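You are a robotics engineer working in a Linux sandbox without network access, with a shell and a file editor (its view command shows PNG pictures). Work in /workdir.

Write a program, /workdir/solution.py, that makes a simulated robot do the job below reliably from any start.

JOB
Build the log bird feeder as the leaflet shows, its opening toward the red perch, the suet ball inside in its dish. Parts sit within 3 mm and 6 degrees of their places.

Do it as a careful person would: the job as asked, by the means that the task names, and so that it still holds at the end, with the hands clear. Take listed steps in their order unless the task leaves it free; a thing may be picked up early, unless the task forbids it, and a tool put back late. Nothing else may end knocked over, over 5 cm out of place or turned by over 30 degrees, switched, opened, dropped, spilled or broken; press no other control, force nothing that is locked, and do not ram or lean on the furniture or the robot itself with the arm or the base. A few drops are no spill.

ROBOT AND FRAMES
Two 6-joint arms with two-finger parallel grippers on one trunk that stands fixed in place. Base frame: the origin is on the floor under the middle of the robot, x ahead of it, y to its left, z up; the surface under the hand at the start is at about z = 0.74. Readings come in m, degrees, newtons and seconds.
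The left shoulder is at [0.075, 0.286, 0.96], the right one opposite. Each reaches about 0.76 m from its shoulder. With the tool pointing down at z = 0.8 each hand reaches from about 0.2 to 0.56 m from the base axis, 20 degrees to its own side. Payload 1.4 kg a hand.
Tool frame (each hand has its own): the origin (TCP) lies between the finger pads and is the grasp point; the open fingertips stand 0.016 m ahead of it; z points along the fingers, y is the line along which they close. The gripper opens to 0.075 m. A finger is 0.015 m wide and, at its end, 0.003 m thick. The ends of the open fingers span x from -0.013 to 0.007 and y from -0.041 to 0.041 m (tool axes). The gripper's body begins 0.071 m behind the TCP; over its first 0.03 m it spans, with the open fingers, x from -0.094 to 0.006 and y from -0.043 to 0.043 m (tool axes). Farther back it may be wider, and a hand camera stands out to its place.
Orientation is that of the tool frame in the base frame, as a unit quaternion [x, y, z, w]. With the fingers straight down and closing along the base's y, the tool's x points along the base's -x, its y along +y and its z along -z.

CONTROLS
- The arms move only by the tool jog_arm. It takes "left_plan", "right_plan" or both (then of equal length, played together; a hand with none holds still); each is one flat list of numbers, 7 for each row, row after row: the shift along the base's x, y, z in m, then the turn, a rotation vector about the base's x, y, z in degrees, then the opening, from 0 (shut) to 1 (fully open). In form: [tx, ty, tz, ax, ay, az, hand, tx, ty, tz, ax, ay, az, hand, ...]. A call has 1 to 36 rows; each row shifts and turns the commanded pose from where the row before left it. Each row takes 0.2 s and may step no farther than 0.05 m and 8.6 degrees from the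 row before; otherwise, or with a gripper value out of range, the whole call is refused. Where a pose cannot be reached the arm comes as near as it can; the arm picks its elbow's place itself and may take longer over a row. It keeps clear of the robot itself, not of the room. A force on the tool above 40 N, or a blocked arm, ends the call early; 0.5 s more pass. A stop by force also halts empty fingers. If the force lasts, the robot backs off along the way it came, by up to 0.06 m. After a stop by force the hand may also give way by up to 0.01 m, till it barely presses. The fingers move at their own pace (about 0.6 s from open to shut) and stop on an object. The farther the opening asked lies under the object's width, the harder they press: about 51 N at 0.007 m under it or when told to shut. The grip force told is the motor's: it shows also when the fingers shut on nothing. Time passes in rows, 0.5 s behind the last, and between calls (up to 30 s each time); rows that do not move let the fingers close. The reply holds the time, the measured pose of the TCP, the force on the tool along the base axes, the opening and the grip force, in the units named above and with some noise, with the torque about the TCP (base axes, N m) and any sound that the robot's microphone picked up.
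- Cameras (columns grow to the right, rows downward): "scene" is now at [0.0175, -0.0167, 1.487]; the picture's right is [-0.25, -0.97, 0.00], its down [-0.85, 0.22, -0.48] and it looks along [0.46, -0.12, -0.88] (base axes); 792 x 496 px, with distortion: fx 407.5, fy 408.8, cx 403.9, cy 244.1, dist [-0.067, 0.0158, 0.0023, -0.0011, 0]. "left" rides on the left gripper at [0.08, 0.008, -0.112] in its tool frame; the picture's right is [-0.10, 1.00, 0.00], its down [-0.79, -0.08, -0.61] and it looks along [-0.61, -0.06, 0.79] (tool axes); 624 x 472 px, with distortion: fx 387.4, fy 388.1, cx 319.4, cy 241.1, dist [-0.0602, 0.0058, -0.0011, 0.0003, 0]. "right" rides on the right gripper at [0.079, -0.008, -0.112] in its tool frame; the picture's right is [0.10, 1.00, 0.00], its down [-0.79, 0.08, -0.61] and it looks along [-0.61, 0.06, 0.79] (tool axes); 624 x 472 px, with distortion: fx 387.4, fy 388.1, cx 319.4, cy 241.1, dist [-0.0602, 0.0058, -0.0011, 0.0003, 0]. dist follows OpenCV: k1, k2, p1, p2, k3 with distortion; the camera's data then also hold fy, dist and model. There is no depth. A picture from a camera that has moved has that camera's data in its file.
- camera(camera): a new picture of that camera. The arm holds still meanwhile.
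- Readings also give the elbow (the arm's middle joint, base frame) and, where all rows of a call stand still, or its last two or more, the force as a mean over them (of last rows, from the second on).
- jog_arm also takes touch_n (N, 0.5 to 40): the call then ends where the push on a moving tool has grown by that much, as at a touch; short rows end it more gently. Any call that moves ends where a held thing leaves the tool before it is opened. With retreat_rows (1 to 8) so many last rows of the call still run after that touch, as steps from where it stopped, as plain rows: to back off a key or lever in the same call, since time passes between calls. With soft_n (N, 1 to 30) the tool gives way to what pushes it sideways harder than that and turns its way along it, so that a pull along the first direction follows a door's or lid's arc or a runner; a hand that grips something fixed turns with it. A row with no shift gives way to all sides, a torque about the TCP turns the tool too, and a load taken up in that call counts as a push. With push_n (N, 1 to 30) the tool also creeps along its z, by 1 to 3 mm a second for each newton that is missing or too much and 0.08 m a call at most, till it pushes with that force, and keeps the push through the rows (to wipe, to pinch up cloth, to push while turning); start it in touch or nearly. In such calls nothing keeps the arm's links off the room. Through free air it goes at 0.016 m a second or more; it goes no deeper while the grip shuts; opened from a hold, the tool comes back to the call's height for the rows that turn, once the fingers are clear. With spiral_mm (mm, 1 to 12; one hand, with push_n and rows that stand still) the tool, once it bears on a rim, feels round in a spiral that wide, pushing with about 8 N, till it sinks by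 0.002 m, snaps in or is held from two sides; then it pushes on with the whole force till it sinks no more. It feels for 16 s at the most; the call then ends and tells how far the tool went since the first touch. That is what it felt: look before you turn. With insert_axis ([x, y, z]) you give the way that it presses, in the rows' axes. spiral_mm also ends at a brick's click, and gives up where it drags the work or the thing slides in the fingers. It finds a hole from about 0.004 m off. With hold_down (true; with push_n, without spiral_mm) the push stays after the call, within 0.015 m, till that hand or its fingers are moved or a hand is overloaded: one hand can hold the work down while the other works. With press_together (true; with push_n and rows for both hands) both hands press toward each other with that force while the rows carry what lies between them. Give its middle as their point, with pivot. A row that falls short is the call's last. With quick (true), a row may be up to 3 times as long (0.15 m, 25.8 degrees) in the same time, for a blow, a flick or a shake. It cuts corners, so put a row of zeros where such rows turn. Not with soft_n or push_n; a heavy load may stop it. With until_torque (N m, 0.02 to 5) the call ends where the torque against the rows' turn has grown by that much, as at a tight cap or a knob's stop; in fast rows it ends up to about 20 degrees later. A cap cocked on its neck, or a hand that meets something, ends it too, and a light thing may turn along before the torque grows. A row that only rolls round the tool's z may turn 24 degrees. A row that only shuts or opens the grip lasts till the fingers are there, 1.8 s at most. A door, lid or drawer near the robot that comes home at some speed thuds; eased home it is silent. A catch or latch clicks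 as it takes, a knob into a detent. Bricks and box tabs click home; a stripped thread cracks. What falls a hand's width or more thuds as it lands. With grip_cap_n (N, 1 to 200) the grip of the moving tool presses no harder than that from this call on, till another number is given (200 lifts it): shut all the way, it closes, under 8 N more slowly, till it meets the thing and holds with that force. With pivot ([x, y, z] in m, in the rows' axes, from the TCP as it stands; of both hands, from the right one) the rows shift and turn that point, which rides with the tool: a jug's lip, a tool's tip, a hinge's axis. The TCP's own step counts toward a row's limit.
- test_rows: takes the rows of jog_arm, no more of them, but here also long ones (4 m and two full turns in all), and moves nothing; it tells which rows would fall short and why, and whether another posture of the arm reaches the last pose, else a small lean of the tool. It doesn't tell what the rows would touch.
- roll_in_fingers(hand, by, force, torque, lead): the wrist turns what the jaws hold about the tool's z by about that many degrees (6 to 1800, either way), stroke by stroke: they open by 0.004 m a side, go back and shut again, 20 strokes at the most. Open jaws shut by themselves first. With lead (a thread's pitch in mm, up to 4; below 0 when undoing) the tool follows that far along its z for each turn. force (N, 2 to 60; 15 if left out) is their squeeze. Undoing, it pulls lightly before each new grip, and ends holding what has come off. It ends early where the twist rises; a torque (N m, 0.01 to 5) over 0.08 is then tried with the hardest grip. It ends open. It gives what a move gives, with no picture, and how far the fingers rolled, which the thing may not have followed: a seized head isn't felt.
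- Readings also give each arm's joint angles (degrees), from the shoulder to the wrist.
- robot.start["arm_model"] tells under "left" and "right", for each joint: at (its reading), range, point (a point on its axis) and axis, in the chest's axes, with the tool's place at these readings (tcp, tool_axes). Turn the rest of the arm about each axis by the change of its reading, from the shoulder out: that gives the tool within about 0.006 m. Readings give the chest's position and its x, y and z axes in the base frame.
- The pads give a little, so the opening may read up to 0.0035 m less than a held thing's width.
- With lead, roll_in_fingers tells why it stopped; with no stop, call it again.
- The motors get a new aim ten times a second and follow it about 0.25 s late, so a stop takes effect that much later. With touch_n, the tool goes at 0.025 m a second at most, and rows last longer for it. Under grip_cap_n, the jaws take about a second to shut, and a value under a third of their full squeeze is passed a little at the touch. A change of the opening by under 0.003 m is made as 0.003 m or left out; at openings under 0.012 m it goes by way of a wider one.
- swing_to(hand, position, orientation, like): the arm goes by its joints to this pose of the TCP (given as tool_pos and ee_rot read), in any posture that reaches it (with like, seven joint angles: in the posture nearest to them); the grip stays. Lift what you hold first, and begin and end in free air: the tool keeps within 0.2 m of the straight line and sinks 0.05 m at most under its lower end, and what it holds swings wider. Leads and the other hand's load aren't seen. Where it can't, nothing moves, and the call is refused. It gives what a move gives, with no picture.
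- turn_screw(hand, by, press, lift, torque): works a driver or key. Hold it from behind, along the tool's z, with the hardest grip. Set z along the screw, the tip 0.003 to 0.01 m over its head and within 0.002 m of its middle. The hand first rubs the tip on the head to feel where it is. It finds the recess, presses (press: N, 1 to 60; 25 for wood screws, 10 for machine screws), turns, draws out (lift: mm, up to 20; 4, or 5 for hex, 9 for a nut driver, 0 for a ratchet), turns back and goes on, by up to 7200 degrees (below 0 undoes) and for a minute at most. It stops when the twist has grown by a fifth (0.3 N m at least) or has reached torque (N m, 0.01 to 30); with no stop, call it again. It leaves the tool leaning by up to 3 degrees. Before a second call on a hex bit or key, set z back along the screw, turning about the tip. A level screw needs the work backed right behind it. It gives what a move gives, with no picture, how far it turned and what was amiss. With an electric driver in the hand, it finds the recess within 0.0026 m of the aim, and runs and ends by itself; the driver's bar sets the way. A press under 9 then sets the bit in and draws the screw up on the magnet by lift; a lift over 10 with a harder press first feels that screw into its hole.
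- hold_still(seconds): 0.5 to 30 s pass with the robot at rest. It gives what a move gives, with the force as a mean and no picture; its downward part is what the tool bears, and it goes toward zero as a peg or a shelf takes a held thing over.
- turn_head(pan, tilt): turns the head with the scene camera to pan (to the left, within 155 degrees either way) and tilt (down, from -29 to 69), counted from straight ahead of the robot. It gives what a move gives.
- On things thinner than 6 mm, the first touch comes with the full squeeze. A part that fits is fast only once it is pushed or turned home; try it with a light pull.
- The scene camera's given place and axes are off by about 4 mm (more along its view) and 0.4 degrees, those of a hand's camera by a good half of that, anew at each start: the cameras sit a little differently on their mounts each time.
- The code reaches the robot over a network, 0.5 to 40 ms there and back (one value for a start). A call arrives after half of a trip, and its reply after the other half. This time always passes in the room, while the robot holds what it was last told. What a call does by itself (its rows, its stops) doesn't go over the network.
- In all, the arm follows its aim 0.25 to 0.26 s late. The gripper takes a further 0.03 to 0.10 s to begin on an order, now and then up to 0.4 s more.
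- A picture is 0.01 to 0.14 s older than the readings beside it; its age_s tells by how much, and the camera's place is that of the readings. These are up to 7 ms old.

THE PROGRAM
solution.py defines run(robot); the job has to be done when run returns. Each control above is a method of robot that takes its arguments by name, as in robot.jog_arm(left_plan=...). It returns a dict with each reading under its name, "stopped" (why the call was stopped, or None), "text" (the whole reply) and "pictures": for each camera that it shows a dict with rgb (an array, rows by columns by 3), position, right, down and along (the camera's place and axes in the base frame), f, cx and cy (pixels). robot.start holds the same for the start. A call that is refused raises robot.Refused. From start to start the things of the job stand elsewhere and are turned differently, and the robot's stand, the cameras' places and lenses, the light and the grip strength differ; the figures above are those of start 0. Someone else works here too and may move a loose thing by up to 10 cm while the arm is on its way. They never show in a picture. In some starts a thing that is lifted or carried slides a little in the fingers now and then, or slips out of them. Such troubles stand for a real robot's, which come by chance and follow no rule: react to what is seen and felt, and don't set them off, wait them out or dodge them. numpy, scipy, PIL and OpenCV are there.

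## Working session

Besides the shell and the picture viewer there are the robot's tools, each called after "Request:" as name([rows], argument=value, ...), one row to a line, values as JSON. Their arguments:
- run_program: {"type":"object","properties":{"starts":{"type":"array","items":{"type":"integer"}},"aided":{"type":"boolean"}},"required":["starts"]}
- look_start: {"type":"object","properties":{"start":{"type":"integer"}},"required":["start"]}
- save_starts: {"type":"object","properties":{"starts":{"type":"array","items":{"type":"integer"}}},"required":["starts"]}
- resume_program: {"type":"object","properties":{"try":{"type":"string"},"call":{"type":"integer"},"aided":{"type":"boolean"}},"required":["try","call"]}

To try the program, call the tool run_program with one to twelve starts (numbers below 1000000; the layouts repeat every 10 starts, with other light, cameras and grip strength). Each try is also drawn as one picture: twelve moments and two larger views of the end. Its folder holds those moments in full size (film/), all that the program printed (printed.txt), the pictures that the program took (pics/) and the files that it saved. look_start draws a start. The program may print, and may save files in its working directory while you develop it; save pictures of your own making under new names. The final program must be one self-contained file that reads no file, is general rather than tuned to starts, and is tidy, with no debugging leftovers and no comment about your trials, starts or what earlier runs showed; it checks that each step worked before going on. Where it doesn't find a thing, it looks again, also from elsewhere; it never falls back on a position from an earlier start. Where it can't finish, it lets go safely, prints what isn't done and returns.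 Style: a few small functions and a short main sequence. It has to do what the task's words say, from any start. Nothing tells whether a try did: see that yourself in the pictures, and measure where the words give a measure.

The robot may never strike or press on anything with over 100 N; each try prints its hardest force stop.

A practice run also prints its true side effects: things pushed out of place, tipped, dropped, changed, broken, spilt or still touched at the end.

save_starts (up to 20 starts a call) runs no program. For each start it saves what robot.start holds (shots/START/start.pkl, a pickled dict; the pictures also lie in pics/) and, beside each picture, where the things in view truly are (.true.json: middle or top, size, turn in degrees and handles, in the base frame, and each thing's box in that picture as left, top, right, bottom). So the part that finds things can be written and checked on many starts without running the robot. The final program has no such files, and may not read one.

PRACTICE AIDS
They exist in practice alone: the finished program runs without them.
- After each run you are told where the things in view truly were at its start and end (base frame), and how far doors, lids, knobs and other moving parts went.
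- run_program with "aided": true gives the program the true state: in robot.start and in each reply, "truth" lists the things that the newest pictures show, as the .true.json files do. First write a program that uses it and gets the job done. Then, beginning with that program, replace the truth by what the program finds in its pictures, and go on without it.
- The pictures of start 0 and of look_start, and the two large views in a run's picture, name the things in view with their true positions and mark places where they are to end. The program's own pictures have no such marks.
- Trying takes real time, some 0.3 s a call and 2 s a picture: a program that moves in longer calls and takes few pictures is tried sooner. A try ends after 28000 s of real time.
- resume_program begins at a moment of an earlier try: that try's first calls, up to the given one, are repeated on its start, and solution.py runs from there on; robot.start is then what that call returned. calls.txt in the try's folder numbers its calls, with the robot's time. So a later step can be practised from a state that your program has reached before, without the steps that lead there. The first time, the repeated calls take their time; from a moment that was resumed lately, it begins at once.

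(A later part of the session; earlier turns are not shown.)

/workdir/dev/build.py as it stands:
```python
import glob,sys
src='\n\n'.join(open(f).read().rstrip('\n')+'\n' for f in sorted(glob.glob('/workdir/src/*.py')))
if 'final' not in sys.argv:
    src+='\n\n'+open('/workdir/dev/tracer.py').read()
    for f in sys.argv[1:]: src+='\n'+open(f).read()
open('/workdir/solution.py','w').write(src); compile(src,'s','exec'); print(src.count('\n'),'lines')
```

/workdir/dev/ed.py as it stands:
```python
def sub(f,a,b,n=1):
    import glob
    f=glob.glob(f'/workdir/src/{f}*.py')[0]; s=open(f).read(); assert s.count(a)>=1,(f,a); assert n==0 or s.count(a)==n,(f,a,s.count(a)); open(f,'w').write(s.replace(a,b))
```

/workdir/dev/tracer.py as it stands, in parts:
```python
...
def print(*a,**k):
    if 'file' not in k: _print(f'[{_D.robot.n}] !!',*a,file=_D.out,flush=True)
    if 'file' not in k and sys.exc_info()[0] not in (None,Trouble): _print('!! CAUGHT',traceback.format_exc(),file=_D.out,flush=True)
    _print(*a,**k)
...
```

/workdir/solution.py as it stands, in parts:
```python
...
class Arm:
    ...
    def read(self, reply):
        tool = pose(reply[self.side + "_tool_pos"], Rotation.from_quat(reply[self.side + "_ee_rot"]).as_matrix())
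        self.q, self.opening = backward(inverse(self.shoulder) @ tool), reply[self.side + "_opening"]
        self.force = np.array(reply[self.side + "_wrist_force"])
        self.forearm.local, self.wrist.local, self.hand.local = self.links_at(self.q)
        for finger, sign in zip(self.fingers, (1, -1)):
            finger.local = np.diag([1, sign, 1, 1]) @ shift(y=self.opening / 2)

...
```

```bash
cd /workdir; cat src/e_kinematics.py src/g_plan.py
```

```text
# ---------------------------------------------------------------- kinematics (joint angles in radians, in batches)

UPPER_ARM, FOREARM, ELBOW_BEND = 0.264, math.hypot(0.245, 0.06), math.atan2(0.06, 0.245)
WRIST_LINK, WRIST_TO_TCP = 0.074, np.array([0.044, 0, 0.1663])
JOINT_LOW = np.array([-120, -60, 18, -86, -86, -116]) * DEG
JOINT_HIGH = np.array([120, 114, 160, 86, 86, 116]) * DEG
LINKS = [(shift(), 2), (shift(0.02), 1), (shift(z=UPPER_ARM) @ turn("y", -90), 1),
         (shift(0.245, 0, 0.06) @ turn("y", -90), 1), (shift(z=-WRIST_LINK), 0), (shift(), 2)]


def joint_frames(q):
    """The frames of the six joints and of the tool, seen from the shoulder."""
    T, frames = np.eye(4), []
    for (link, axis), angle in zip(LINKS, np.moveaxis(np.asarray(q), -1, 0)):
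        i, j = (axis + 1) % 3, (axis + 2) % 3
        R = np.tile(np.eye(4), (*np.shape(angle), 1, 1))
        R[..., i, i] = R[..., j, j] = np.cos(angle)
        R[..., j, i], R[..., i, j] = np.sin(angle), -np.sin(angle)
        T = T @ link @ R
        frames.append(T)
    return frames + [T @ DOWN @ pose(WRIST_TO_TCP)]


def forward(q):
    return joint_frames(q)[-1]


def backward(T, least_bend=5 * DEG):
    """Joint angles for tool poses seen from the shoulder; the arm comes out stretched where they are out of reach."""
    x, y, z = np.moveaxis(T[..., :3, 3] - T[..., :3, :3] @ WRIST_TO_TCP, -1, 0)
    swing = np.arctan2(y, x)
    c, s = np.cos(swing)[..., None], np.sin(swing)[..., None]
    M = T[..., :3, :3] @ DOWN[:3, :3]
    ahead, aside = c * M[..., 0, :] + s * M[..., 1, :], c * M[..., 1, :] - s * M[..., 0, :]
    pitch = np.arctan2(ahead[..., 2], M[..., 2, 2])
    out, up = np.hypot(x, y) - 0.02 + WRIST_LINK * np.sin(pitch), z + WRIST_LINK * np.cos(pitch)
    cosine = (out ** 2 + up ** 2 - UPPER_ARM ** 2 - FOREARM ** 2) / (2 * UPPER_ARM * FOREARM)
    bend = np.arccos(np.clip(cosine, -1, math.cos(least_bend)))
    lift = np.arctan2(out, up) - np.arctan2(FOREARM * np.sin(bend), UPPER_ARM + FOREARM * cosine)
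    return np.stack([swing, lift, bend + ELBOW_BEND, pitch + math.pi - lift - bend - ELBOW_BEND,
                     np.arcsin(np.clip(-aside[..., 2], -1, 1)), np.arctan2(aside[..., 0], aside[..., 1])], -1)


def jacobian(q):
    """The tool's step, in its own axes, for each joint's turn."""
    *frames, tool = joint_frames(q)
    axes = np.array([F[:3, axis] for F, (_, axis) in zip(frames, LINKS)])
    levers = np.array([tool[:3, 3] - F[:3, 3] for F in frames])
    return np.c_[np.cross(axes, levers) @ tool[:3, :3], axes @ tool[:3, :3]].T


def weight_levers(q):
    """The lever (m) that the hand's weight has about each joint."""
    *frames, tool = joint_frames(q)
    middle = tool[..., :3, :] @ [-0.035, 0, -0.1, 1]
    return np.stack([np.cross(middle - F[..., :3, 3], F[..., :3, axis])[..., 2]
                     for F, (_, axis) in zip(frames, LINKS)], -1)
# ---------------------------------------------------------------- ways to hold the parts

Holds = namedtuple("Holds", "tools width cost")
PAD = np.array(box((-5, 1, 7), [0], (2, 8, 14))) * MM
ACROSS = {"x": turn("z", 90), "y": np.eye(4), "z": turn("x", 90)}

# The axis along which the fingers close, the width there, and the box in which they may pinch (mm).
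FACES = {
    "cross": [("y", 18, (-70, 0, 7), (70, 0, 25)), ("z", 32, (-28, -5, 16), (28, 5, 16))],
    "long": [("y", 18, (-90, 0, 7), (90, 0, 25)), ("z", 32, (-48, -5, 16), (48, 5, 16))],
    "stub": [("y", 18, (-25, 0, 7), (25, 0, 25)), ("x", 50, (0, -10, 3), (0, 10, 29)),
             ("z", 32, (16, -5, 16), (21, 5, 16)), ("z", 32, (-21, -5, 16), (-16, 5, 16))],
    "gable": [("y", 18, (-70, 0, 12), (70, 0, 34)), ("z", 49, (-1, -5, 24.5), (1, 5, 24.5))],
    "ridge": [("y", 14, (-105, 0, 12), (105, 0, 27)), ("z", 30, (-50, -5, 15), (50, 5, 15))],
    "roof": [("y", 12, (-95, -13, 16), (95, -13, 21)), ("z", 6, (78, -42, 3), (100, 42, 3)),
             ("z", 6, (-100, -42, 3), (-78, 42, 3))],
    "turret": [("y", 28, (-8, 0, 24), (8, 0, 38))],
    "dish": [("y", 54, (-3, 0, 15), (3, 0, 18)), ("y", 54, (-3, 0, 2), (3, 0, 6))],
    "ball": [("y", 40, (-1, 0, 21), (1, 0, 22))],
}


def symmetries(kind):
    count = {"roof": 1, "turret": 4, "dish": 24, "ball": 24}.get(kind, 2)
    turns = turn("z", np.arange(count) * 360 / count)
    flipped = turns @ shift(z=0.032) @ turn("x", 180)
    return np.vstack([turns, flipped]) if kind in ("cross", "long", "stub") else turns


def hold_cost(kind, tools, width):
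    """Good holds are central, cover the pads, and leave the part in the camera's view and clear of the hand."""
    shape = SHAPES[kind]
    inside = shape.gaps(apply(tools, PAD).reshape(-1, 3)).min(1).reshape(len(tools), -1) < 0
    cover = np.ones(len(tools)) if kind in ("turret", "dish") else inside.mean(1)
    x, y, z = np.moveaxis(apply(inverse(tools), shape.points[::1 + len(shape.points) // 300]) / MM, -1, 0)
    under_finger = (z < 18) & (x < 12) & (x > -12 + 0.85 * (z - 16))
    struck = (z < -50) | (under_finger & (np.abs(y) > width / MM / 2 + 1.5))
    unseen = (x - 80 > -0.14 * (z + 112)).any(1)
    lever = length((tools @ PINCH)[:, :3, 3] - shape.middle)
    return np.where(struck.any(1) | (cover < 0.3), np.inf, 4 * (1 - cover) ** 2 + (lever / 0.06) ** 2 + 0.6 * unseen)


@functools.cache
def holds_of(kind, count=2500):
    dice, found = np.random.default_rng(0), []
    for axis, width, low, high in FACES[kind]:
        tools = (dice.choice(symmetries(kind), count) @ shift(*dice.uniform(low, high, (count, 3)).T * MM) @ ACROSS[axis]
                 @ turn("y", dice.uniform(0, 360, count)) @ turn("z", dice.choice([0, 180], count)) @ inverse(PINCH))
        found.append((tools, np.full(count, width * MM), hold_cost(kind, tools, width * MM)))
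    holds = Holds(*map(np.concatenate, zip(*found)))
    return cheapest(holds, holds.cost, len(holds.cost))


def cheapest(options, cost, count):
    """The possible options at a new cost; of too many, the cheaper ones and some others."""
    order = np.argsort(cost)[:np.isfinite(cost).sum()]
    if len(order) > count:
        order = order[np.unique((np.linspace(0, 0.85, count) ** 3 * (len(order) - count)).astype(int) + np.arange(count))]
    return type(options)(*(field[order] for field in options._replace(cost=cost)))


# ---------------------------------------------------------------- room to move

def thinned(points, spacing):
    kept, room = [], np.full(len(points), np.inf)
    while room.max() > spacing:
        kept.append(points[room.argmax()])
        room = np.minimum(room, length(points - kept[-1]))
    return np.array(kept)


FINGER_POINTS = np.vstack([SHAPES["finger"].corners, thinned(SHAPES["finger"].points[SHAPES["finger"].points[:, 2] > -0.03], 0.005),
                           thinned(SHAPES["finger"].points, 0.016)])
PALM_POINTS = thinned(np.vstack([SHAPES["palm"].corners, SHAPES["palm"].points]), 0.016)


def hand_points(opening):
    finger = FINGER_POINTS + np.multiply.outer(opening / 2, [0, 1, 0])[..., None, :]
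    return np.concatenate([finger, finger * [1, -1, 1], np.broadcast_to(PALM_POINTS, (*np.shape(opening), *PALM_POINTS.shape))], -2)


class Ground:
    """Height maps of the table and what stands on it, grown by three margins."""
    CELL, CORNER, SIZE, MARGINS = 0.002, np.array([-0.4, -1.1]), np.array([750, 1100]), (0.002, 0.006, 0.014)

    def __init__(self, table, bodies):
        x, y = np.ogrid[:self.SIZE[0], :self.SIZE[1]]
        x, y = x * self.CELL + self.CORNER[0], y * self.CELL + self.CORNER[1]
        (near, right), (far, left) = table.min(0), table.max(0)
        over_table = (x > max(near, 0.185)) & (x < far) & (y > right - 0.03) & (y < left + 0.03)
        height = np.where(over_table, 0, np.where(np.hypot(x - 0.06, np.abs(y) - 0.3) < 0.47, 0.9, 2)).astype(np.float32)
        for body in bodies:
            low, patch = self.patch(body.kind, body.world.tobytes())
            window = height[low[0]:low[0] + patch.shape[0], low[1]:low[1] + patch.shape[1]]
            np.maximum(window, patch, out=window)
        self.maps = []
        for margin in self.MARGINS:
            brush = cv2.getStructuringElement(cv2.MORPH_ELLIPSE, (2 * round(margin / self.CELL) + 1,) * 2)
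            self.maps.append(np.maximum(cv2.dilate(height, brush) + margin * 0.7, TABLE_Z + 0.002 + margin / 4))

    @classmethod
    def cells(cls, points):
        return np.clip((points[..., :2] - cls.CORNER) / cls.CELL + 0.5, 0, cls.SIZE - 1).astype(int)

    @classmethod
    @functools.lru_cache(100)
    def patch(cls, kind, placing):
        T, shape = np.frombuffer(placing).reshape(4, 4), SHAPES[kind]
        cells = cls.cells(apply(T, shape.corners))
        low, high = cells.min(0), cells.max(0) + 1
        grid = np.moveaxis(np.mgrid[low[0]:high[0], low[1]:high[1]], 0, -1) * cls.CELL + cls.CORNER - T[:2, 3]
        rays = np.c_[grid.reshape(-1, 2) / 50, np.full(grid.size // 2, -1)]
        distance = shape.cast(50 * T[2, :3], rays @ T[:3, :3])[0]
        return low, (T[2, 3] + 50 - distance).reshape(grid.shape[:2])

    def depths(self, points):
        """For each margin, how deep the deepest of each set of points lies in the ground."""
        cells = self.cells(points) @ [self.SIZE[1], 1]
        return np.array([(height.take(cells) - points[..., 2]).max(-1) for height in self.maps])

    def crowding(self, points):
        tight, close, near = self.depths(points)
        return np.where(tight > 0.002, np.inf, np.maximum(tight, 0) / 0.0004 + 1.5 * np.clip(close / 0.006, 0, 1) + 0.4 * np.clip(near / 0.006, 0, 1))


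def strain(arm, tools):
    """Grows as the arm nears full stretch, a joint's end or a posture in which it has had trouble."""
    q = arm.true_angles(tools)
    bent = np.minimum(q[..., 2], q[..., 2] - arm.errors[1, 2] + 2 * DEG) / DEG
    room = np.minimum(q - arm.errors[1] - JOINT_LOW, JOINT_HIGH - q + arm.errors[1]) / DEG
    room[..., 2] = np.where(bent < 90, 90, room[..., 2])
    cost = (np.maximum(48 - bent, 0) / 20) ** 2 + ((np.maximum(12 - room, 0) / 8) ** 2).sum(-1)
    cost += sum(2 * np.exp(-(length(q - arm.errors[1] - posture) / 0.3) ** 2) for posture in arm.unlucky)
    return np.where((bent > 20) & (room > 1).all(-1), cost, np.inf)


def effort(arm, tools, opening, ground, rise=0.035):
    """The cost of coming down into these tool poses."""
    cost = strain(arm, tools)
    for chunk in np.array_split(np.argwhere(np.isfinite(cost)), 1 + np.isfinite(cost).sum() // 2000):
        at = tuple(chunk.T)
        cost[at] = np.maximum(cost[at], strain(arm, shift(z=rise) @ tools[at])) + 1 + tools[at][:, 2, 2]
        cost[at] += ground.crowding(apply(tools[at], hand_points(np.broadcast_to(opening, cost.shape)[at])))
    return cost


def nearness(arm, tools, other):
    """Grows as an arm with its tool in these poses comes close to the other arm."""
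    links = arm.links_at(arm.angles_for(tools))
    points = np.concatenate([apply(T, body.shape.spots[:30]) for T, body in zip(links, arm.bodies)], 1).reshape(-1, 3)
    gaps = np.min([body.shape.gaps(apply(inverse(body.world), points)).min(1) for body in other.bodies], 0)
    return (np.maximum(0.06 - gaps.reshape(len(tools), -1).min(1), 0) / 0.012) ** 2


def way_to(arm, goal, ground):
    """A short chain of postures that takes the arm, and what it holds, over everything to the goal."""
    points = hand_points(max(arm.grip, arm.opening))[::2]
    if arm.held:
        points = np.vstack([points, apply(arm.held_pose(), arm.held.shape.spots[:60])])

    def raised(q):
        high = np.r_[q[0], np.array([5, 88, 55, 0]) * DEG, q[5]]
        return np.array([q + share * (high - q) - [0, lift * DEG, 0, 0, 0, 0] for share, lift in (
            (0, 0), (0.15, 0), (0.3, 0), (0.6, 0), (1, 0), (0, 4), (0, 9), (0, 18), (0.25, 9), (0.5, 14))])

    def cost(a, b):
        _, wrist, tool = arm.links_at(np.linspace(a, b, 16 + int(np.abs(b - a).max() * 10)))
        tight, _, near = ground.depths(np.concatenate([apply(tool, points), apply(wrist, SHAPES["wrist"].corners)], -2))
        span = length((b - a) * [1, 1, 0.7, 0.5, 0.4, 0.3])
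        return span * (1 + (3000 * np.maximum(tight, 0) + 200 * np.maximum(near + 0.015, 0)).mean(0))

    ups, downs = raised(arm.aim), raised(goal)
    total = cost(arm.aim, ups)[:, None] + cost(ups[:, None], downs) + cost(downs, goal)
    i, j = np.unravel_index(total.argmin(), total.shape)
    return [ups[i]] * bool(i) + [downs[j]] * bool(j) + [goal]


# ---------------------------------------------------------------- planning a part's journey

Picks = namedtuple("Picks", "tools width cost approach opening")
Leg = namedtuple("Leg", "cost action arm hold target taker_hold", defaults=[None] * 5)
RELEASE_GAP, RELEASE_HEIGHT = 0.009, 0.002
EASY = 4


def picks_of(part, arm, ground, skews=4):
    """The holds that an arm can take on a lying part, also with the fingers askew where it is far away."""
    holds, dice = holds_of(part.kind), np.random.default_rng(0)
    placed = part.world @ holds.tools
    index = np.repeat(np.flatnonzero((placed[:, 2, 2] < -0.35) & (np.abs(placed[:, 2, 1]) < 0.85)), skews + 2)
    lean, twist = dice.uniform(-1, 1, (2, len(index))) * [[35], [50]] * (np.arange(len(index)) % (skews + 2) > 1)
    lean, twist = lean * dice.random(len(index)) ** 2, twist * dice.random(len(index)) ** 0.5 * (part.kind != "dish")
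    pinches = placed[index] @ PINCH
    level = unit(np.cross(pinches[:, :3, 1], [0, 0, 1])) * lean[:, None] * DEG
    pinches[:, :3, :3] = turn("z", twist)[:, :3, :3] @ Rotation.from_rotvec(level).as_matrix() @ pinches[:, :3, :3]
    gap = dice.uniform(8, 26, len(index)) + np.hypot(lean, twist) * dice.uniform(0.3, 1, len(index))
    opening, tools = np.minimum(holds.width[index] + gap * MM, FULL_OPENING), pinches @ inverse(PINCH)
    cost = holds.cost[index] + effort(arm, tools, opening, ground) + 3 * (lean != 0) + (lean / 10) ** 2 + (twist / 15) ** 2
    to_end = (part.shape.high[0] - np.abs((holds.tools[index] @ PINCH)[:, 0, 3])) / MM
    cost += (np.maximum(0.5 * np.abs(twist) - to_end, 0) / 3) ** 2
    return cheapest(Picks(holds.tools[index], holds.width[index], cost, inverse(part.world) @ tools, opening), cost, 300)


def from_above(tools, seat):
    """Whether a hand can leave a seat upward; otherwise it has to draw back sideways."""
    return np.abs(tools[..., :3, 1] @ seat[:3, 2]) < 0.5


def releases(kind):
    """The poses over a seat in which a part may be let go, and what each costs."""
    if kind == "ball":
        heights = np.array([7, 9, 11, 13, 16])
        return shift(z=heights * MM), (heights - 7) / 5
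    leans = np.array([0, -2.5, 2.5, -5, 5, -8, 8] if kind in ("long", "ridge") else [0])
    return shift(z=RELEASE_HEIGHT + 0.007) @ turn("x", leans) @ shift(z=-0.007), np.abs(leans) / 2.5


def seat_costs(kind, seat, arm, holds, ground):
    """For each hold the least cost of setting the part in its seat, and the part's pose for that.

    The camera should look down on the house, and the fingers should centre the turret along the ridge."""
    poses, dislike = releases(kind)
    poses = (seat @ poses[:, None] @ symmetries(kind)).reshape(-1, 4, 4)
    tools = poses[:, None] @ holds.tools
    cost = 1.5 * effort(arm, tools, holds.width + RELEASE_GAP, ground, 0.025) + np.repeat(dislike, len(symmetries(kind)))[:, None]
    cost += np.where(from_above(tools, seat), 0, 2 + 2 * strain(arm, tools @ shift(z=-0.05)))
    cost += (8 if kind in ("turret", "dish") else 2) * (1 + (tools @ arm.camera.local)[..., 2, 2]) ** 2
    cost += 10 * (kind == "turret") * (tools[..., :3, 1] @ seat[:3, 1]) ** 2
    return cost.min(0), poses[cost.argmin(0)]


def free_places(kind, ground, count=120):
    """Upright poses for a part on bare table within easy reach, with a cost for being hemmed in."""
    dice, shape = np.random.default_rng(0), SHAPES[kind]
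    x, y = dice.uniform(0.27, 0.52, 3000), np.clip(dice.normal(0, dice.choice([0.06, 0.3], 3000)), -0.55, 0.55)
    places = on_table(x, y, dice.uniform(0, 360, len(x)))
    rims = [apply(places, shape.spots * [1, 1, 0] + shape.spot_normals * [room, room, 0] + [0, 0, 0.01]) for room in (0.004, 0.025)]
    touching, hemmed = (ground.depths(rim)[2] > 0 for rim in rims)
    return places[~touching][:count], 0.5 * hemmed[~touching][:count]


def meeting_costs(arm, holds, meetings, ground):
    tools = meetings[:, None] @ holds.tools
    own_side = SIDE[arm.side] * apply(tools, [-WRIST_TO_TCP])[..., 0, 1]
    cornered = np.isinf(strain(arm, tools @ shift(z=-0.04)))
    return effort(arm, tools, holds.width, ground, 0) + 3 * cornered + (np.maximum(0.12 - own_side, 0) / 0.04) ** 2


def clash_costs(first, second):
    """Grows as two hands on one part, or on their ways to it, come close to each other."""
    points = hand_points(np.minimum(second.width + 0.025, FULL_OPENING))[:, ::2]
    points = np.concatenate([points - [0, 0, back] for back in (0, 0.03, 0.06)], 1)
    gaps = []
    for tool, width in zip(first.tools, first.width):
        seen = apply(inverse(tool) @ second.tools, points).reshape(-1, 3)
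        beside = np.c_[seen[:, 0], np.maximum(np.abs(seen[:, 1]) - width / 2 - 0.008, 0.002), seen[:, 2]]
        gap = np.minimum(SHAPES["palm"].gaps(seen).min(1) - 0.008, SHAPES["finger"].gaps(beside).min(1))
        gaps.append(gap.reshape(len(points), -1).min(1))
    return np.where(np.greater(gaps, 0.005), (0.012 / np.maximum(gaps, 0.005)) ** 2, np.inf)


class Journey:
    """Chooses the next leg for a part: into its seat, onto a handier place on the table, or to the other hand."""

    def __init__(self, kind, seat, arms, ground):
        self.kind, self.seat, self.arms, self.ground = kind, seat, arms, ground

    def places(self):
        return free_places(self.kind, self.ground)

    @functools.cache
    def last_holds(self, arm):
        """The holds with which an arm can seat the part; without a seat, the good ones."""
        holds = holds_of(self.kind)
        holds = cheapest(holds, holds.cost, 24000 // len(symmetries(self.kind)))
        if self.seat is None:
            return cheapest(holds, np.where(holds.tools[:, 2, 2] < -0.8, holds.cost, np.inf), 40)
        return cheapest(holds, holds.cost + seat_costs(self.kind, self.seat, arm, holds, self.ground)[0], 40)

    def table_costs(self, arm, holds):
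        """The cost of each place (and each way up, for logs) with each hold."""
        places, crowding = self.places
        ways = symmetries(self.kind)[::1 + len(symmetries(self.kind)) // 6]
        cost = effort(arm, places[:, None, None] @ ways[:, None] @ holds.tools, holds.width + 0.016, self.ground)
        return cost.min(1) + crowding[:, None] + holds.cost, places[:, None] @ ways[cost.argmin(1)]

    def to_seat(self, arm, holds):
        if self.seat is None:
            return Leg(np.inf)
        cost, poses = seat_costs(self.kind, self.seat, arm, holds, self.ground)
        i = (cost + holds.cost).argmin()
        return Leg(cost[i] + holds.cost[i], "seat", arm, one_of(holds, i), poses[i])

    def onward_costs(self):
        return np.hstack([self.table_costs(arm, self.last_holds(arm))[0] for arm in self.arms]).min(1, initial=25)

    def to_table(self, arm, holds):
        holds = cheapest(holds, holds.cost, 30)
        cost, poses = self.table_costs(arm, holds)
        cost += 2 + self.onward_costs[:, None]
        place, i = np.unravel_index(cost.argmin(), cost.shape)
        return Leg(cost[place, i], "table", arm, one_of(holds, i), poses[place, i])

    def to_other_hand(self, arm, holds):
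        taker, dice = next(other for other in self.arms if other is not arm), np.random.default_rng(0)
        holds, wanted = cheapest(holds, holds.cost, 30), self.last_holds(taker)
        if not len(wanted.cost):
            wanted = Journey(self.kind, None, self.arms, self.ground).last_holds(taker)
            wanted = wanted._replace(cost=wanted.cost + 4 + self.onward_costs.min())
        meetings = shift(dice.uniform(0.34, 0.5, 500), 0, dice.uniform(0.9, 1.04, 500))
        meetings[:, :3, :3] = Rotation.random(500, 0).as_matrix()
        meetings = meetings @ pose(-SHAPES[self.kind].middle)
        cost = ((meeting_costs(arm, holds, meetings, self.ground) + holds.cost)[:, :, None] + clash_costs(holds, wanted)
                + (meeting_costs(taker, wanted, meetings, self.ground) + wanted.cost)[:, None] + 6)
        meeting, i, j = np.unravel_index(cost.argmin(), cost.shape)
        return Leg(cost[meeting, i, j], "hand", arm, one_of(holds, i), meetings[meeting], one_of(wanted, j))

    def last_resort(self, arm):
        """A pose in which a part in an awkward hold can be let go on the table, whichever way up it comes."""
        tools = (self.places[0][:, None] @ turn("y", range(-60, 61, 20)) @ DOWN).reshape(-1, 4, 4)
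        points = np.vstack([apply(arm.held_pose(), arm.held.shape.corners), hand_points(arm.opening) + [0, 0, 0.004]])
        tools = shift(z=TABLE_Z + 0.002 - apply(tools, points)[..., 2].min(1)) @ tools
        poses = tools @ arm.held_pose()
        return poses[(effort(arm, tools, arm.opening + 0.016, self.ground) - 20 * poses[:, 2, 2] + 300 * poses[:, 2, 3]).argmin()]

    def next_leg(self, options):
        """The best leg from any of these (arm, holds)."""
        best = Leg(np.inf)
        for plan, good_enough in ((self.to_seat, 5), (self.to_table, 14), (self.to_other_hand, 0)):
            legs = [plan(arm, holds) for arm, holds in options if len(holds.cost)]
            best = min([best, *legs], key=lambda leg: leg.cost)
            if best.cost < good_enough:
                break
        return best


def one_of(options, index):
    return type(options)(*(field[index] for field in options))


def in_house(x, y, z, yaw=0):
    return shift(x * MM, y * MM, z * MM) @ turn("z", yaw)


FRONT_ROOF = in_house(0, -35.75, 140.1) @ turn("x", ROOF_PITCH) @ shift(y=-0.015)

# The leaflet's steps: each part, its seat on the base (the perch is at -y) and how deep it engages (mm).
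Step = namedtuple("Step", "number kind seat depth")
STEPS = [Step(number, kind, seat, depth * MM) for number, (kind, seat, depth) in enumerate([
    ("dish", in_house(0, 0, 22), 7), ("ball", in_house(0, 0, 26), 20),
    ("cross", in_house(-65, 0, 33, 90), 14), ("cross", in_house(65, 0, 33, 90), 14),
    ("long", in_house(0, 45, 51), 14), ("stub", in_house(-65, -45, 51), 14), ("stub", in_house(65, -45, 51), 14),
    ("cross", in_house(-65, 0, 69, 90), 14), ("cross", in_house(65, 0, 69, 90), 14),
    ("long", in_house(0, 45, 87), 14), ("long", in_house(0, -45, 87), 14),
    ("gable", in_house(-65, 0, 105, 90), 14), ("gable", in_house(65, 0, 105, 90), 14),
    ("ridge", in_house(0, 0, 138), 16),
    ("roof", turn("z", 180) @ FRONT_ROOF, 12), ("roof", FRONT_ROOF, 12),
    ("turret", in_house(0, 0, 168), 14),
])]
LAST_ROOF = STEPS[-2]
```

```bash
cd /workdir/dev; export OMP_NUM_THREADS=1; cat > b_.py <<'E'
from ed import sub
sub('a','''import functools
''','''"""Builds the log bird feeder in the leaflet's order.

Shape models are fitted to the pictures to find the parts and the true poses of the hands. Each part is picked up,
regrasped or handed over if need be, lowered into its seat by sight, and checked there before the next one is fetched.
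"""

import functools
''')
E
python b_.py; python build.py final; python - <<'E'
import ast,re,collections
s=open('/workdir/solution.py').read(); t=ast.parse(s)
names=[n.name for n in ast.walk(t) if isinstance(n,(ast.FunctionDef,ast.ClassDef))]+[x.id for n in t.body if isinstance(n,ast.Assign) for x in ast.walk(n.targets[0]) if isinstance(x,ast.Name)]
print('unused',[n for n in set(names) if len(re.findall(r'\b'+n+r'\b',s))<2])
print('longest',sorted(((n.end_lineno-n.lineno+1,n.name) for n in ast.walk(t) if isinstance(n,ast.FunctionDef)),reverse=True)[:6])
print('max line',max(map(len,s.split('\n'))), [w for w in ('open(','pickle','truth','import os','start0','time.') if w in s])
E
cp ../solution.py ../bak/final037.py
```

```text
2100 lines
unused ['yaw_of']
longest [(34, 'look'), (32, 'set_in'), (32, 'search'), (30, 'align_roughly'), (22, 'fit'), (22, 'edge_rows')]
max line 150 []
```

Request:
run_program(starts=[9000,9001,9002,9003,9004,9005,9006,9007,9008,9009])

```text
start 9000: the program ran to its end; ended at 1537 s after 780 calls; force stops 0; side effects: none; picture: runs/037_start9000/film.png
truly, at the start (base frame, m): pale cross log middle [0.647, -0.247, 0.756], turned -61.0 degrees; pale cross log middle [0.335, -0.08, 0.756], turned 2.0 degrees; pale cross log middle [0.389, 0.029, 0.756], turned -17.0 degrees; pale cross log middle [0.503, 0.221, 0.756], turned 2.0 degrees; long log middle [0.504, -0.393, 0.756], turned 11.0 degrees; long log middle [0.246, -0.298, 0.756], turned -100.0 degrees; long log middle [0.384, -0.454, 0.756], turned -6.0 degrees; corner stub middle [0.496, -0.58, 0.756], turned 37.0 degrees; corner stub middle [0.41, -0.555, 0.756], turned 118.0 degrees; pale gable middle [0.571, 0.071, 0.764], turned -81.0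 degrees; pale gable middle [0.675, 0.045, 0.764], turned -91.0 degrees; dark ridge beam middle [0.525, -0.502, 0.762], turned 0.0 degrees; shingle roof panel middle [0.352, 0.196, 0.75], turned -78.0 degrees; shingle roof panel middle [0.554, -0.671, 0.75], turned -178.0 degrees; red bell turret middle [0.724, -0.537, 0.773], turned 122.0 degrees; green feed dish middle [0.65, -0.097, 0.75], turned -168.0 degrees
truly, at the end (base frame, m): pale cross log middle [0.504, -0.135, 0.825], turned 1.0 degrees; pale cross log middle [0.504, -0.265, 0.825], turned -180.0 degrees; pale cross log middle [0.505, -0.266, 0.789], turned 0.0 degrees; pale cross log middle [0.504, -0.135, 0.789], turned 0.0 degrees; long log middle [0.549, -0.2, 0.807], turned -90.0 degrees; long log middle [0.459, -0.201, 0.843], turned 90.0 degrees; long log middle [0.549, -0.2, 0.843], turned -90.0 degrees; corner stub middle [0.459, -0.135, 0.807], turned -89.0 degrees; pale gable middle [0.504, -0.136, 0.869], turned 0.0 degrees; pale gable middle [0.505, -0.266, 0.869], turned 0.0 degrees; dark ridge beam middle [0.505, -0.201, 0.9], turned 90.0 degrees; shingle roof panel middle [0.559, -0.202, 0.882], turned 90.0 degrees; shingle roof panel middle [0.45, -0.201, 0.882], turned -90.0 degrees; red bell turret middle [0.505, -0.201, 0.941], turned 90.0 degrees
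Trouble: the cross has slipped out of the fingers
Trouble: the turret is not where it was
Trouble: the turret is not where it was

start 9001: the program ran to its end; ended at 1349 s after 681 calls; force stops 0; side effects: none; picture: runs/037_start9001/film.png
truly, at the start (base frame, m): pale cross log middle [0.47, -0.042, 0.756], turned -6.0 degrees; pale cross log middle [0.467, 0.004, 0.756], turned 0.0 degrees; pale cross log middle [0.341, 0.066, 0.756], turned -17.0 degrees; pale cross log middle [0.494, 0.082, 0.756], turned -32.0 degrees; long log middle [0.486, -0.356, 0.756], turned 1.0 degrees; long log middle [0.497, -0.395, 0.756], turned 2.0 degrees; long log middle [0.439, -0.437, 0.756], turned 179.0 degrees; corner stub middle [0.399, -0.546, 0.756], turned -52.0 degrees; corner stub middle [0.662, -0.576, 0.756], turned 163.0 degrees; pale gable middle [0.616, 0.089, 0.764], turned -93.0 degrees; pale gable middle [0.752, 0.127, 0.764], turned -6.0 degrees; dark ridge beam middle [0.453, -0.48, 0.762], turned 3.0 degrees; shingle roof panel middle [0.548, 0.268, 0.75], turned 153.0 degrees; shingle roof panel middle [0.572, -0.682, 0.75], turned -165.0 degrees; red bell turret middle [0.649, -0.329, 0.773], turned -79.0 degrees; green feed dish middle [0.655, -0.034, 0.75], turned -78.0 degrees
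truly, at the end (base frame, m): pale cross log middle [0.505, -0.136, 0.789], turned 0.0 degrees; pale cross log middle [0.505, -0.135, 0.825], turned 0.0 degrees; pale cross log middle [0.505, -0.265, 0.789], turned 0.0 degrees; pale cross log middle [0.505, -0.265, 0.825], turned 0.0 degrees; long log middle [0.551, -0.2, 0.843], turned -90.0 degrees; long log middle [0.46, -0.199, 0.843], turned 90.0 degrees; long log middle [0.55, -0.2, 0.807], turned 90.0 degrees; corner stub middle [0.459, -0.136, 0.807], turned 91.0 degrees; corner stub middle [0.46, -0.265, 0.807], turned -90.0 degrees; pale gable middle [0.506, -0.264, 0.869], turned 0.0 degrees; pale gable middle [0.505, -0.134, 0.869], turned -1.0 degrees; dark ridge beam middle [0.505, -0.2, 0.9], turned -90.0 degrees; shingle roof panel middle [0.56, -0.2, 0.882], turned 90.0 degrees; shingle roof panel middle [0.451, -0.198, 0.882], turned -90.0 degrees; red bell turret middle [0.505, -0.199, 0.941], turned -90.0 degrees

start 9002: the program ran to its end; ended at 1191 s after 638 calls; force stops 0; side effects: none; picture: runs/037_start9002/film.png
truly, at the start (base frame, m): pale cross log middle [0.362, -0.058, 0.756], turned -109.0 degrees; pale cross log middle [0.453, 0.165, 0.756], turned 8.0 degrees; pale cross log middle [0.402, 0.546, 0.756], turned -14.0 degrees; pale cross log middle [0.267, 0.232, 0.756], turned 133.0 degrees; long log middle [0.537, -0.148, 0.756], turned 1.0 degrees; long log middle [0.525, -0.186, 0.756], turned -2.0 degrees; long log middle [0.466, -0.54, 0.756], turned -171.0 degrees; corner stub middle [0.246, -0.252, 0.756], turned 153.0 degrees; corner stub middle [0.263, -0.1, 0.756], turned 90.0 degrees; pale gable middle [0.589, 0.303, 0.764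], turned -96.0 degrees; pale gable middle [0.501, 0.307, 0.764], turned 124.0 degrees; dark ridge beam middle [0.543, -0.247, 0.762], turned 6.0 degrees; shingle roof panel middle [0.513, 0.434, 0.75], turned 0.0 degrees; shingle roof panel middle [0.464, -0.428, 0.75], turned -173.0 degrees; red bell turret middle [0.708, -0.268, 0.773], turned -37.0 degrees; green feed dish middle [0.622, 0.167, 0.75], turned 100.0 degrees
truly, at the end (base frame, m): pale cross log middle [0.506, 0.065, 0.789], turned 0.0 degrees; pale cross log middle [0.505, 0.065, 0.825], turned 0.0 degrees; pale cross log middle [0.504, -0.065, 0.789], turned 0.0 degrees; pale cross log middle [0.505, -0.065, 0.825], turned 0.0 degrees; long log middle [0.55, 0.0, 0.843], turned 90.0 degrees; long log middle [0.46, 0.0, 0.843], turned 90.0 degrees; long log middle [0.55, 0.0, 0.807], turned -90.0 degrees; corner stub middle [0.46, 0.065, 0.807], turned 90.0 degrees; pale gable middle [0.505, -0.065, 0.869], turned 179.0 degrees; pale gable middle [0.505, 0.064, 0.869], turned 180.0 degrees; dark ridge beam middle [0.506, 0.0, 0.9], turned 90.0 degrees; shingle roof panel middle [0.56, -0.001, 0.882], turned 90.0 degrees; shingle roof panel middle [0.451, 0.0, 0.882], turned -90.0 degrees; red bell turret middle [0.506, 0.0, 0.941], turned 180.0 degrees

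start 9003: the program ran to its end; ended at 1404 s after 748 calls; force stops 0; side effects: none; picture: runs/037_start9003/film.png
truly, at the start (base frame, m): pale cross log middle [0.315, -0.173, 0.756], turned -144.0 degrees; pale cross log middle [0.503, -0.04, 0.756], turned -6.0 degrees; pale cross log middle [0.45, 0.055, 0.756], turned -14.0 degrees; pale cross log middle [0.465, 0.105, 0.756], turned 0.0 degrees; long log middle [0.317, -0.46, 0.756], turned 6.0 degrees; long log middle [0.514, -0.382, 0.756], turned 12.0 degrees; long log middle [0.691, -0.562, 0.756], turned 108.0 degrees; corner stub middle [0.404, -0.54, 0.756], turned -8.0 degrees; corner stub middle [0.541, -0.607, 0.756], turned -142.0 degrees; pale gable middle [0.601, 0.304, 0.764], turned 0.0 degrees; pale gable middle [0.637, 0.043, 0.764], turned 153.0 degrees; dark ridge beam middle [0.515, -0.5, 0.762], turned 0.0 degrees; shingle roof panel middle [0.502, 0.2, 0.75], turned 11.0 degrees; shingle roof panel middle [0.382, -0.668, 0.75], turned 149.0 degrees; red bell turret middle [0.309, -0.336, 0.773], turned 141.0 degrees; green feed dish middle [0.642, -0.221, 0.75], turned 154.0 degrees
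truly, at the end (base frame, m): pale cross log middle [0.504, -0.135, 0.789], turned 180.0 degrees; pale cross log middle [0.504, -0.266, 0.825], turned 0.0 degrees; pale cross log middle [0.504, -0.135, 0.825], turned 0.0 degrees; pale cross log middle [0.504, -0.266, 0.789], turned 0.0 degrees; long log middle [0.55, -0.201, 0.843], turned -90.0 degrees; long log middle [0.549, -0.201, 0.807], turned 90.0 degrees; long log middle [0.459, -0.201, 0.843], turned -90.0 degrees; corner stub middle [0.459, -0.135, 0.807], turned 90.0 degrees; pale gable middle [0.505, -0.135, 0.869], turned 0.0 degrees; pale gable middle [0.505, -0.266, 0.869], turned 180.0 degrees; dark ridge beam middle [0.505, -0.2, 0.9], turned -90.0 degrees; shingle roof panel middle [0.559, -0.2, 0.882], turned 90.0 degrees; shingle roof panel middle [0.45, -0.2, 0.882], turned -90.0 degrees; red bell turret middle [0.505, -0.2, 0.941], turned 90.0 degrees

start 9004: the program ran to its end; ended at 1364 s after 704 calls; force stops 0; side effects: none; picture: runs/037_start9004/film.png
truly, at the start (base frame, m): pale cross log middle [0.436, -0.011, 0.756], turned 26.0 degrees; pale cross log middle [0.405, 0.115, 0.756], turned 4.0 degrees; pale cross log middle [0.44, 0.064, 0.756], turned 1.0 degrees; pale cross log middle [0.707, 0.138, 0.756], turned -6.0 degrees; long log middle [0.521, -0.351, 0.756], turned 11.0 degrees; long log middle [0.5, -0.407, 0.756], turned 0.0 degrees; long log middle [0.476, -0.452, 0.756], turned -6.0 degrees; corner stub middle [0.46, -0.518, 0.756], turned 97.0 degrees; corner stub middle [0.54, -0.559, 0.756], turned 167.0 degrees; pale gable middle [0.598, -0.001, 0.764], turned -115.0 degrees; pale gable middle [0.549, 0.328, 0.764],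 turned 21.0 degrees; dark ridge beam middle [0.718, -0.449, 0.762], turned 6.0 degrees; shingle roof panel middle [0.52, 0.235, 0.75], turned 0.0 degrees; shingle roof panel middle [0.606, -0.66, 0.75], turned -170.0 degrees; red bell turret middle [0.632, -0.171, 0.773], turned -116.0 degrees; green feed dish middle [0.368, -0.139, 0.75], turned 14.0 degrees
truly, at the end (base frame, m): pale cross log middle [0.506, -0.135, 0.789], turned 0.0 degrees; pale cross log middle [0.505, -0.135, 0.825], turned 0.0 degrees; pale cross log middle [0.506, -0.266, 0.789], turned 0.0 degrees; pale cross log middle [0.505, -0.265, 0.825], turned 0.0 degrees; long log middle [0.46, -0.2, 0.843], turned 90.0 degrees; long log middle [0.55, -0.2, 0.843], turned 90.0 degrees; long log middle [0.55, -0.2, 0.807], turned -90.0 degrees; corner stub middle [0.46, -0.135, 0.807], turned 90.0 degrees; pale gable middle [0.505, -0.134, 0.869], turned -180.0 degrees; pale gable middle [0.506, -0.264, 0.869], turned -180.0 degrees; dark ridge beam middle [0.505, -0.2, 0.9], turned -90.0 degrees; shingle roof panel middle [0.56, -0.199, 0.882], turned 90.0 degrees; shingle roof panel middle [0.45, -0.199, 0.882], turned -90.0 degrees; red bell turret middle [0.505, -0.199, 0.941], turned -90.0 degrees

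start 9005: the program ran to its end; ended at 1258 s after 618 calls; force stops 0; side effects: none; picture: runs/037_start9005/film.png
truly, at the start (base frame, m): pale cross log middle [0.477, -0.091, 0.756], turned 7.0 degrees; pale cross log middle [0.429, -0.012, 0.756], turned -2.0 degrees; pale cross log middle [0.487, 0.107, 0.756], turned -178.0 degrees; pale cross log middle [0.445, 0.052, 0.756], turned 11.0 degrees; long log middle [0.463, -0.396, 0.756], turned -2.0 degrees; long log middle [0.506, -0.44, 0.756], turned -2.0 degrees; long log middle [0.541, -0.49, 0.756], turned 0.0 degrees; corner stub middle [0.664, -0.687, 0.756], turned 47.0 degrees; corner stub middle [0.657, -0.329, 0.756], turned 44.0 degrees; pale gable middle [0.577, -0.004, 0.764], turned -92.0 degrees; pale gable middle [0.676, -0.037, 0.764], turned 85.0 degrees; dark ridge beam middle [0.474, -0.549, 0.762], turned 2.0 degrees; shingle roof panel middle [0.535, 0.231, 0.75], turned -20.0 degrees; shingle roof panel middle [0.421, -0.706, 0.75], turned -51.0 degrees; red bell turret middle [0.608, -0.618, 0.773], turned -34.0 degrees; green feed dish middle [0.351, -0.21, 0.75], turned 88.0 degrees
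truly, at the end (base frame, m): pale cross log middle [0.505, -0.185, 0.825], turned 0.0 degrees; pale cross log middle [0.505, -0.315, 0.789], turned 0.0 degrees; pale cross log middle [0.505, -0.315, 0.825], turned -180.0 degrees; pale cross log middle [0.505, -0.185, 0.789], turned 0.0 degrees; long log middle [0.55, -0.25, 0.807], turned -90.0 degrees; long log middle [0.46, -0.25, 0.843], turned 91.0 degrees; long log middle [0.55, -0.25, 0.843], turned 91.0 degrees; corner stub middle [0.46, -0.185, 0.807], turned 90.0 degrees; pale gable middle [0.504, -0.185, 0.869], turned 180.0 degrees; pale gable middle [0.505, -0.315, 0.869], turned 0.0 degrees; dark ridge beam middle [0.505, -0.25, 0.9], turned 90.0 degrees; shingle roof panel middle [0.559, -0.25, 0.882], turned 90.0 degrees; shingle roof panel middle [0.45, -0.249, 0.882], turned -90.0 degrees; red bell turret middle [0.504, -0.25, 0.941], turned 0.0 degrees
Trouble: the dish is not where it was

start 9006: the program ran to its end; ended at 1381 s after 680 calls; force stops 0; side effects: none; picture: runs/037_start9006/film.png
truly, at the start (base frame, m): pale cross log middle [0.398, -0.106, 0.756], turned 176.0 degrees; pale cross log middle [0.429, -0.059, 0.756], turned -7.0 degrees; pale cross log middle [0.256, -0.023, 0.756], turned -2.0 degrees; pale cross log middle [0.464, 0.014, 0.756], turned -159.0 degrees; long log middle [0.314, -0.576, 0.756], turned 100.0 degrees; long log middle [0.475, -0.462, 0.756], turned -2.0 degrees; long log middle [0.5, -0.5, 0.756], turned -1.0 degrees; corner stub middle [0.519, -0.579, 0.756], turned 19.0 degrees; corner stub middle [0.652, -0.433, 0.756], turned -58.0 degrees; pale gable middle [0.588, -0.011, 0.764], turned -91.0 degrees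; pale gable middle [0.753, 0.006, 0.764], turned 1.0 degrees; dark ridge beam middle [0.522, -0.534, 0.762], turned 0.0 degrees; shingle roof panel middle [0.444, 0.222, 0.75], turned 147.0 degrees; shingle roof panel middle [0.545, -0.694, 0.75], turned -173.0 degrees; red bell turret middle [0.659, -0.495, 0.773], turned 74.0 degrees; green feed dish middle [0.649, -0.145, 0.75], turned -15.0 degrees
truly, at the end (base frame, m): pale cross log middle [0.505, -0.315, 0.825], turned -180.0 degrees; pale cross log middle [0.505, -0.316, 0.789], turned 0.0 degrees; pale cross log middle [0.505, -0.185, 0.825], turned 0.0 degrees; pale cross log middle [0.505, -0.186, 0.789], turned 180.0 degrees; long log middle [0.55, -0.251, 0.807], turned -90.0 degrees; long log middle [0.55, -0.25, 0.843], turned 90.0 degrees; long log middle [0.46, -0.25, 0.843], turned 90.0 degrees; corner stub middle [0.46, -0.185, 0.807], turned 90.0 degrees; pale gable middle [0.505, -0.185, 0.869], turned -1.0 degrees; pale gable middle [0.505, -0.315, 0.869], turned 179.0 degrees; dark ridge beam middle [0.505, -0.25, 0.9], turned 90.0 degrees; shingle roof panel middle [0.56, -0.251, 0.882], turned 90.0 degrees; shingle roof panel middle [0.45, -0.251, 0.882], turned -90.0 degrees; red bell turret middle [0.505, -0.25, 0.941], turned -90.0 degrees; green fir sign middle [0.358, 0.822, 0.77], turned -90.0 degrees
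Trouble: the cross is not where it was

start 9007: the program ran to its end; ended at 1392 s after 710 calls; force stops 0; side effects: none; picture: runs/037_start9007/film.png
truly, at the start (base frame, m): pale cross log middle [0.464, -0.038, 0.756], turned 176.0 degrees; pale cross log middle [0.453, 0.005, 0.756], turned 4.0 degrees; pale cross log middle [0.376, 0.06, 0.756], turned -10.0 degrees; pale cross log middle [0.521, 0.115, 0.756], turned -2.0 degrees; long log middle [0.509, -0.355, 0.756], turned 178.0 degrees; long log middle [0.298, -0.435, 0.756], turned -108.0 degrees; long log middle [0.442, -0.431, 0.756], turned -24.0 degrees; corner stub middle [0.593, -0.44, 0.756], turned -176.0 degrees; corner stub middle [0.412, -0.584, 0.756], turned -164.0 degrees; pale gable middle [0.773, 0.122, 0.764], turned 121.0 degrees; pale gable middle [0.663, 0.114, 0.764], turned -75.0 degrees; dark ridge beam middle [0.517, -0.509, 0.762], turned 4.0 degrees; shingle roof panel middle [0.481, 0.258, 0.75], turned 22.0 degrees; shingle roof panel middle [0.564, -0.693, 0.75], turned 161.0 degrees; red bell turret middle [0.656, -0.191, 0.773], turned 168.0 degrees; green feed dish middle [0.66, -0.03, 0.75], turned 108.0 degrees
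truly, at the end (base frame, m): pale cross log middle [0.505, -0.136, 0.825], turned 180.0 degrees; pale cross log middle [0.504, -0.136, 0.789], turned 0.0 degrees; pale cross log middle [0.505, -0.266, 0.789], turned 0.0 degrees; pale cross log middle [0.504, -0.266, 0.825], turned -180.0 degrees; long log middle [0.55, -0.201, 0.843], turned 89.0 degrees; long log middle [0.549, -0.201, 0.807], turned -90.0 degrees; long log middle [0.46, -0.201, 0.843], turned 90.0 degrees; corner stub middle [0.459, -0.135, 0.807], turned -90.0 degrees; pale gable middle [0.504, -0.265, 0.869], turned 180.0 degrees; pale gable middle [0.505, -0.135, 0.869], turned 0.0 degrees; dark ridge beam middle [0.505, -0.2, 0.9], turned 90.0 degrees; shingle roof panel middle [0.559, -0.201, 0.882], turned 90.0 degrees; shingle roof panel middle [0.45, -0.199, 0.882], turned -90.0 degrees; red bell turret middle [0.505, -0.2, 0.941], turned -180.0 degrees; green fir sign middle [0.358, 0.872, 0.77], turned -90.0 degrees
Trouble: the ball does not sit right
Trouble: the cross has slipped out of the fingers

start 9008: the program ran to its end; ended at 1359 s after 689 calls; force stops 0; side effects: none; picture: runs/037_start9008/film.png
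truly, at the start (base frame, m): pale cross log middle [0.393, 0.007, 0.756], turned 0.0 degrees; pale cross log middle [0.465, 0.055, 0.756], turned -2.0 degrees; pale cross log middle [0.454, 0.107, 0.756], turned 6.0 degrees; pale cross log middle [0.408, 0.175, 0.756], turned -9.0 degrees; long log middle [0.655, -0.263, 0.756], turned 79.0 degrees; long log middle [0.465, -0.322, 0.756], turned -14.0 degrees; long log middle [0.53, -0.388, 0.756], turned -6.0 degrees; corner stub middle [0.45, -0.534, 0.756], turned -136.0 degrees; corner stub middle [0.328, -0.336, 0.756], turned 92.0 degrees; pale gable middle [0.594, 0.14, 0.764], turned -97.0 degrees; pale gable middle [0.739, 0.219, 0.764], turned -91.0 degrees; dark ridge beam middle [0.536, -0.445, 0.762], turned -2.0 degrees; shingle roof panel middle [0.47, 0.321, 0.75], turned 8.0 degrees; red bell turret middle [0.527, -0.504, 0.773], turned -43.0 degrees; green feed dish middle [0.609, 0.016, 0.75], turned 72.0 degrees; suet ball middle [0.65, -0.114, 0.76], turned -173.0 degrees
truly, at the end (base frame, m): pale cross log middle [0.505, -0.216, 0.825], turned 180.0 degrees; pale cross log middle [0.505, -0.086, 0.825], turned 0.0 degrees; pale cross log middle [0.505, -0.215, 0.789], turned 0.0 degrees; pale cross log middle [0.505, -0.085, 0.789], turned 0.0 degrees; long log middle [0.46, -0.15, 0.843], turned -90.0 degrees; long log middle [0.55, -0.15, 0.807], turned 90.0 degrees; long log middle [0.55, -0.151, 0.843], turned 90.0 degrees; corner stub middle [0.46, -0.086, 0.807], turned -90.0 degrees; pale gable middle [0.505, -0.085, 0.869], turned 0.0 degrees; pale gable middle [0.505, -0.215, 0.869], turned 180.0 degrees; dark ridge beam middle [0.505, -0.15, 0.9], turned 90.0 degrees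; shingle roof panel middle [0.56, -0.15, 0.882], turned 90.0 degrees; shingle roof panel middle [0.45, -0.15, 0.882], turned -90.0 degrees; red bell turret middle [0.505, -0.15, 0.941], turned 0.0 degrees
Trouble: the dish is not where it was
Trouble: the cross has slipped out of the fingers

start 9009: the program ran to its end; ended at 1328 s after 675 calls; force stops 0; side effects: none; picture: runs/037_start9009/film.png
truly, at the start (base frame, m): pale cross log middle [0.43, 0.004, 0.756], turned 1.0 degrees; pale cross log middle [0.351, -0.097, 0.756], turned -66.0 degrees; pale cross log middle [0.445, 0.11, 0.756], turned -3.0 degrees; pale cross log middle [0.404, 0.165, 0.756], turned -9.0 degrees; long log middle [0.438, -0.307, 0.756], turned -2.0 degrees; long log middle [0.41, -0.523, 0.756], turned -126.0 degrees; long log middle [0.542, -0.398, 0.756], turned -10.0 degrees; corner stub middle [0.559, -0.503, 0.756], turned -176.0 degrees; corner stub middle [0.658, -0.264, 0.756], turned 57.0 degrees; pale gable middle [0.471, 0.045, 0.764], turned 177.0 degrees; pale gable middle [0.632, 0.151, 0.764], turned 2.0 degrees; dark ridge beam middle [0.519, -0.346, 0.762], turned -2.0 degrees; shingle roof panel middle [0.496, 0.32, 0.75], turned -39.0 degrees; shingle roof panel middle [0.735, -0.604, 0.75], turned -144.0 degrees; red bell turret middle [0.635, -0.115, 0.773], turned -99.0 degrees; green feed dish middle [0.658, 0.013, 0.75], turned -102.0 degrees
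truly, at the end (base frame, m): pale cross log middle [0.505, -0.215, 0.825], turned 1.0 degrees; pale cross log middle [0.506, -0.215, 0.789], turned 0.0 degrees; pale cross log middle [0.504, -0.085, 0.789], turned 0.0 degrees; pale cross log middle [0.505, -0.085, 0.825], turned 0.0 degrees; long log middle [0.55, -0.15, 0.843], turned 90.0 degrees; long log middle [0.55, -0.149, 0.807], turned -90.0 degrees; long log middle [0.46, -0.151, 0.843], turned 90.0 degrees; corner stub middle [0.46, -0.085, 0.807], turned -90.0 degrees; pale gable middle [0.504, -0.085, 0.869], turned -180.0 degrees; pale gable middle [0.505, -0.215, 0.869], turned 0.0 degrees; dark ridge beam middle [0.505, -0.15, 0.9], turned -90.0 degrees; shingle roof panel middle [0.559, -0.149, 0.882], turned 90.0 degrees; shingle roof panel middle [0.45, -0.15, 0.882], turned -90.0 degrees; red bell turret middle [0.505, -0.149, 0.941], turned 180.0 degrees
Trouble: the dish is not where it was
```

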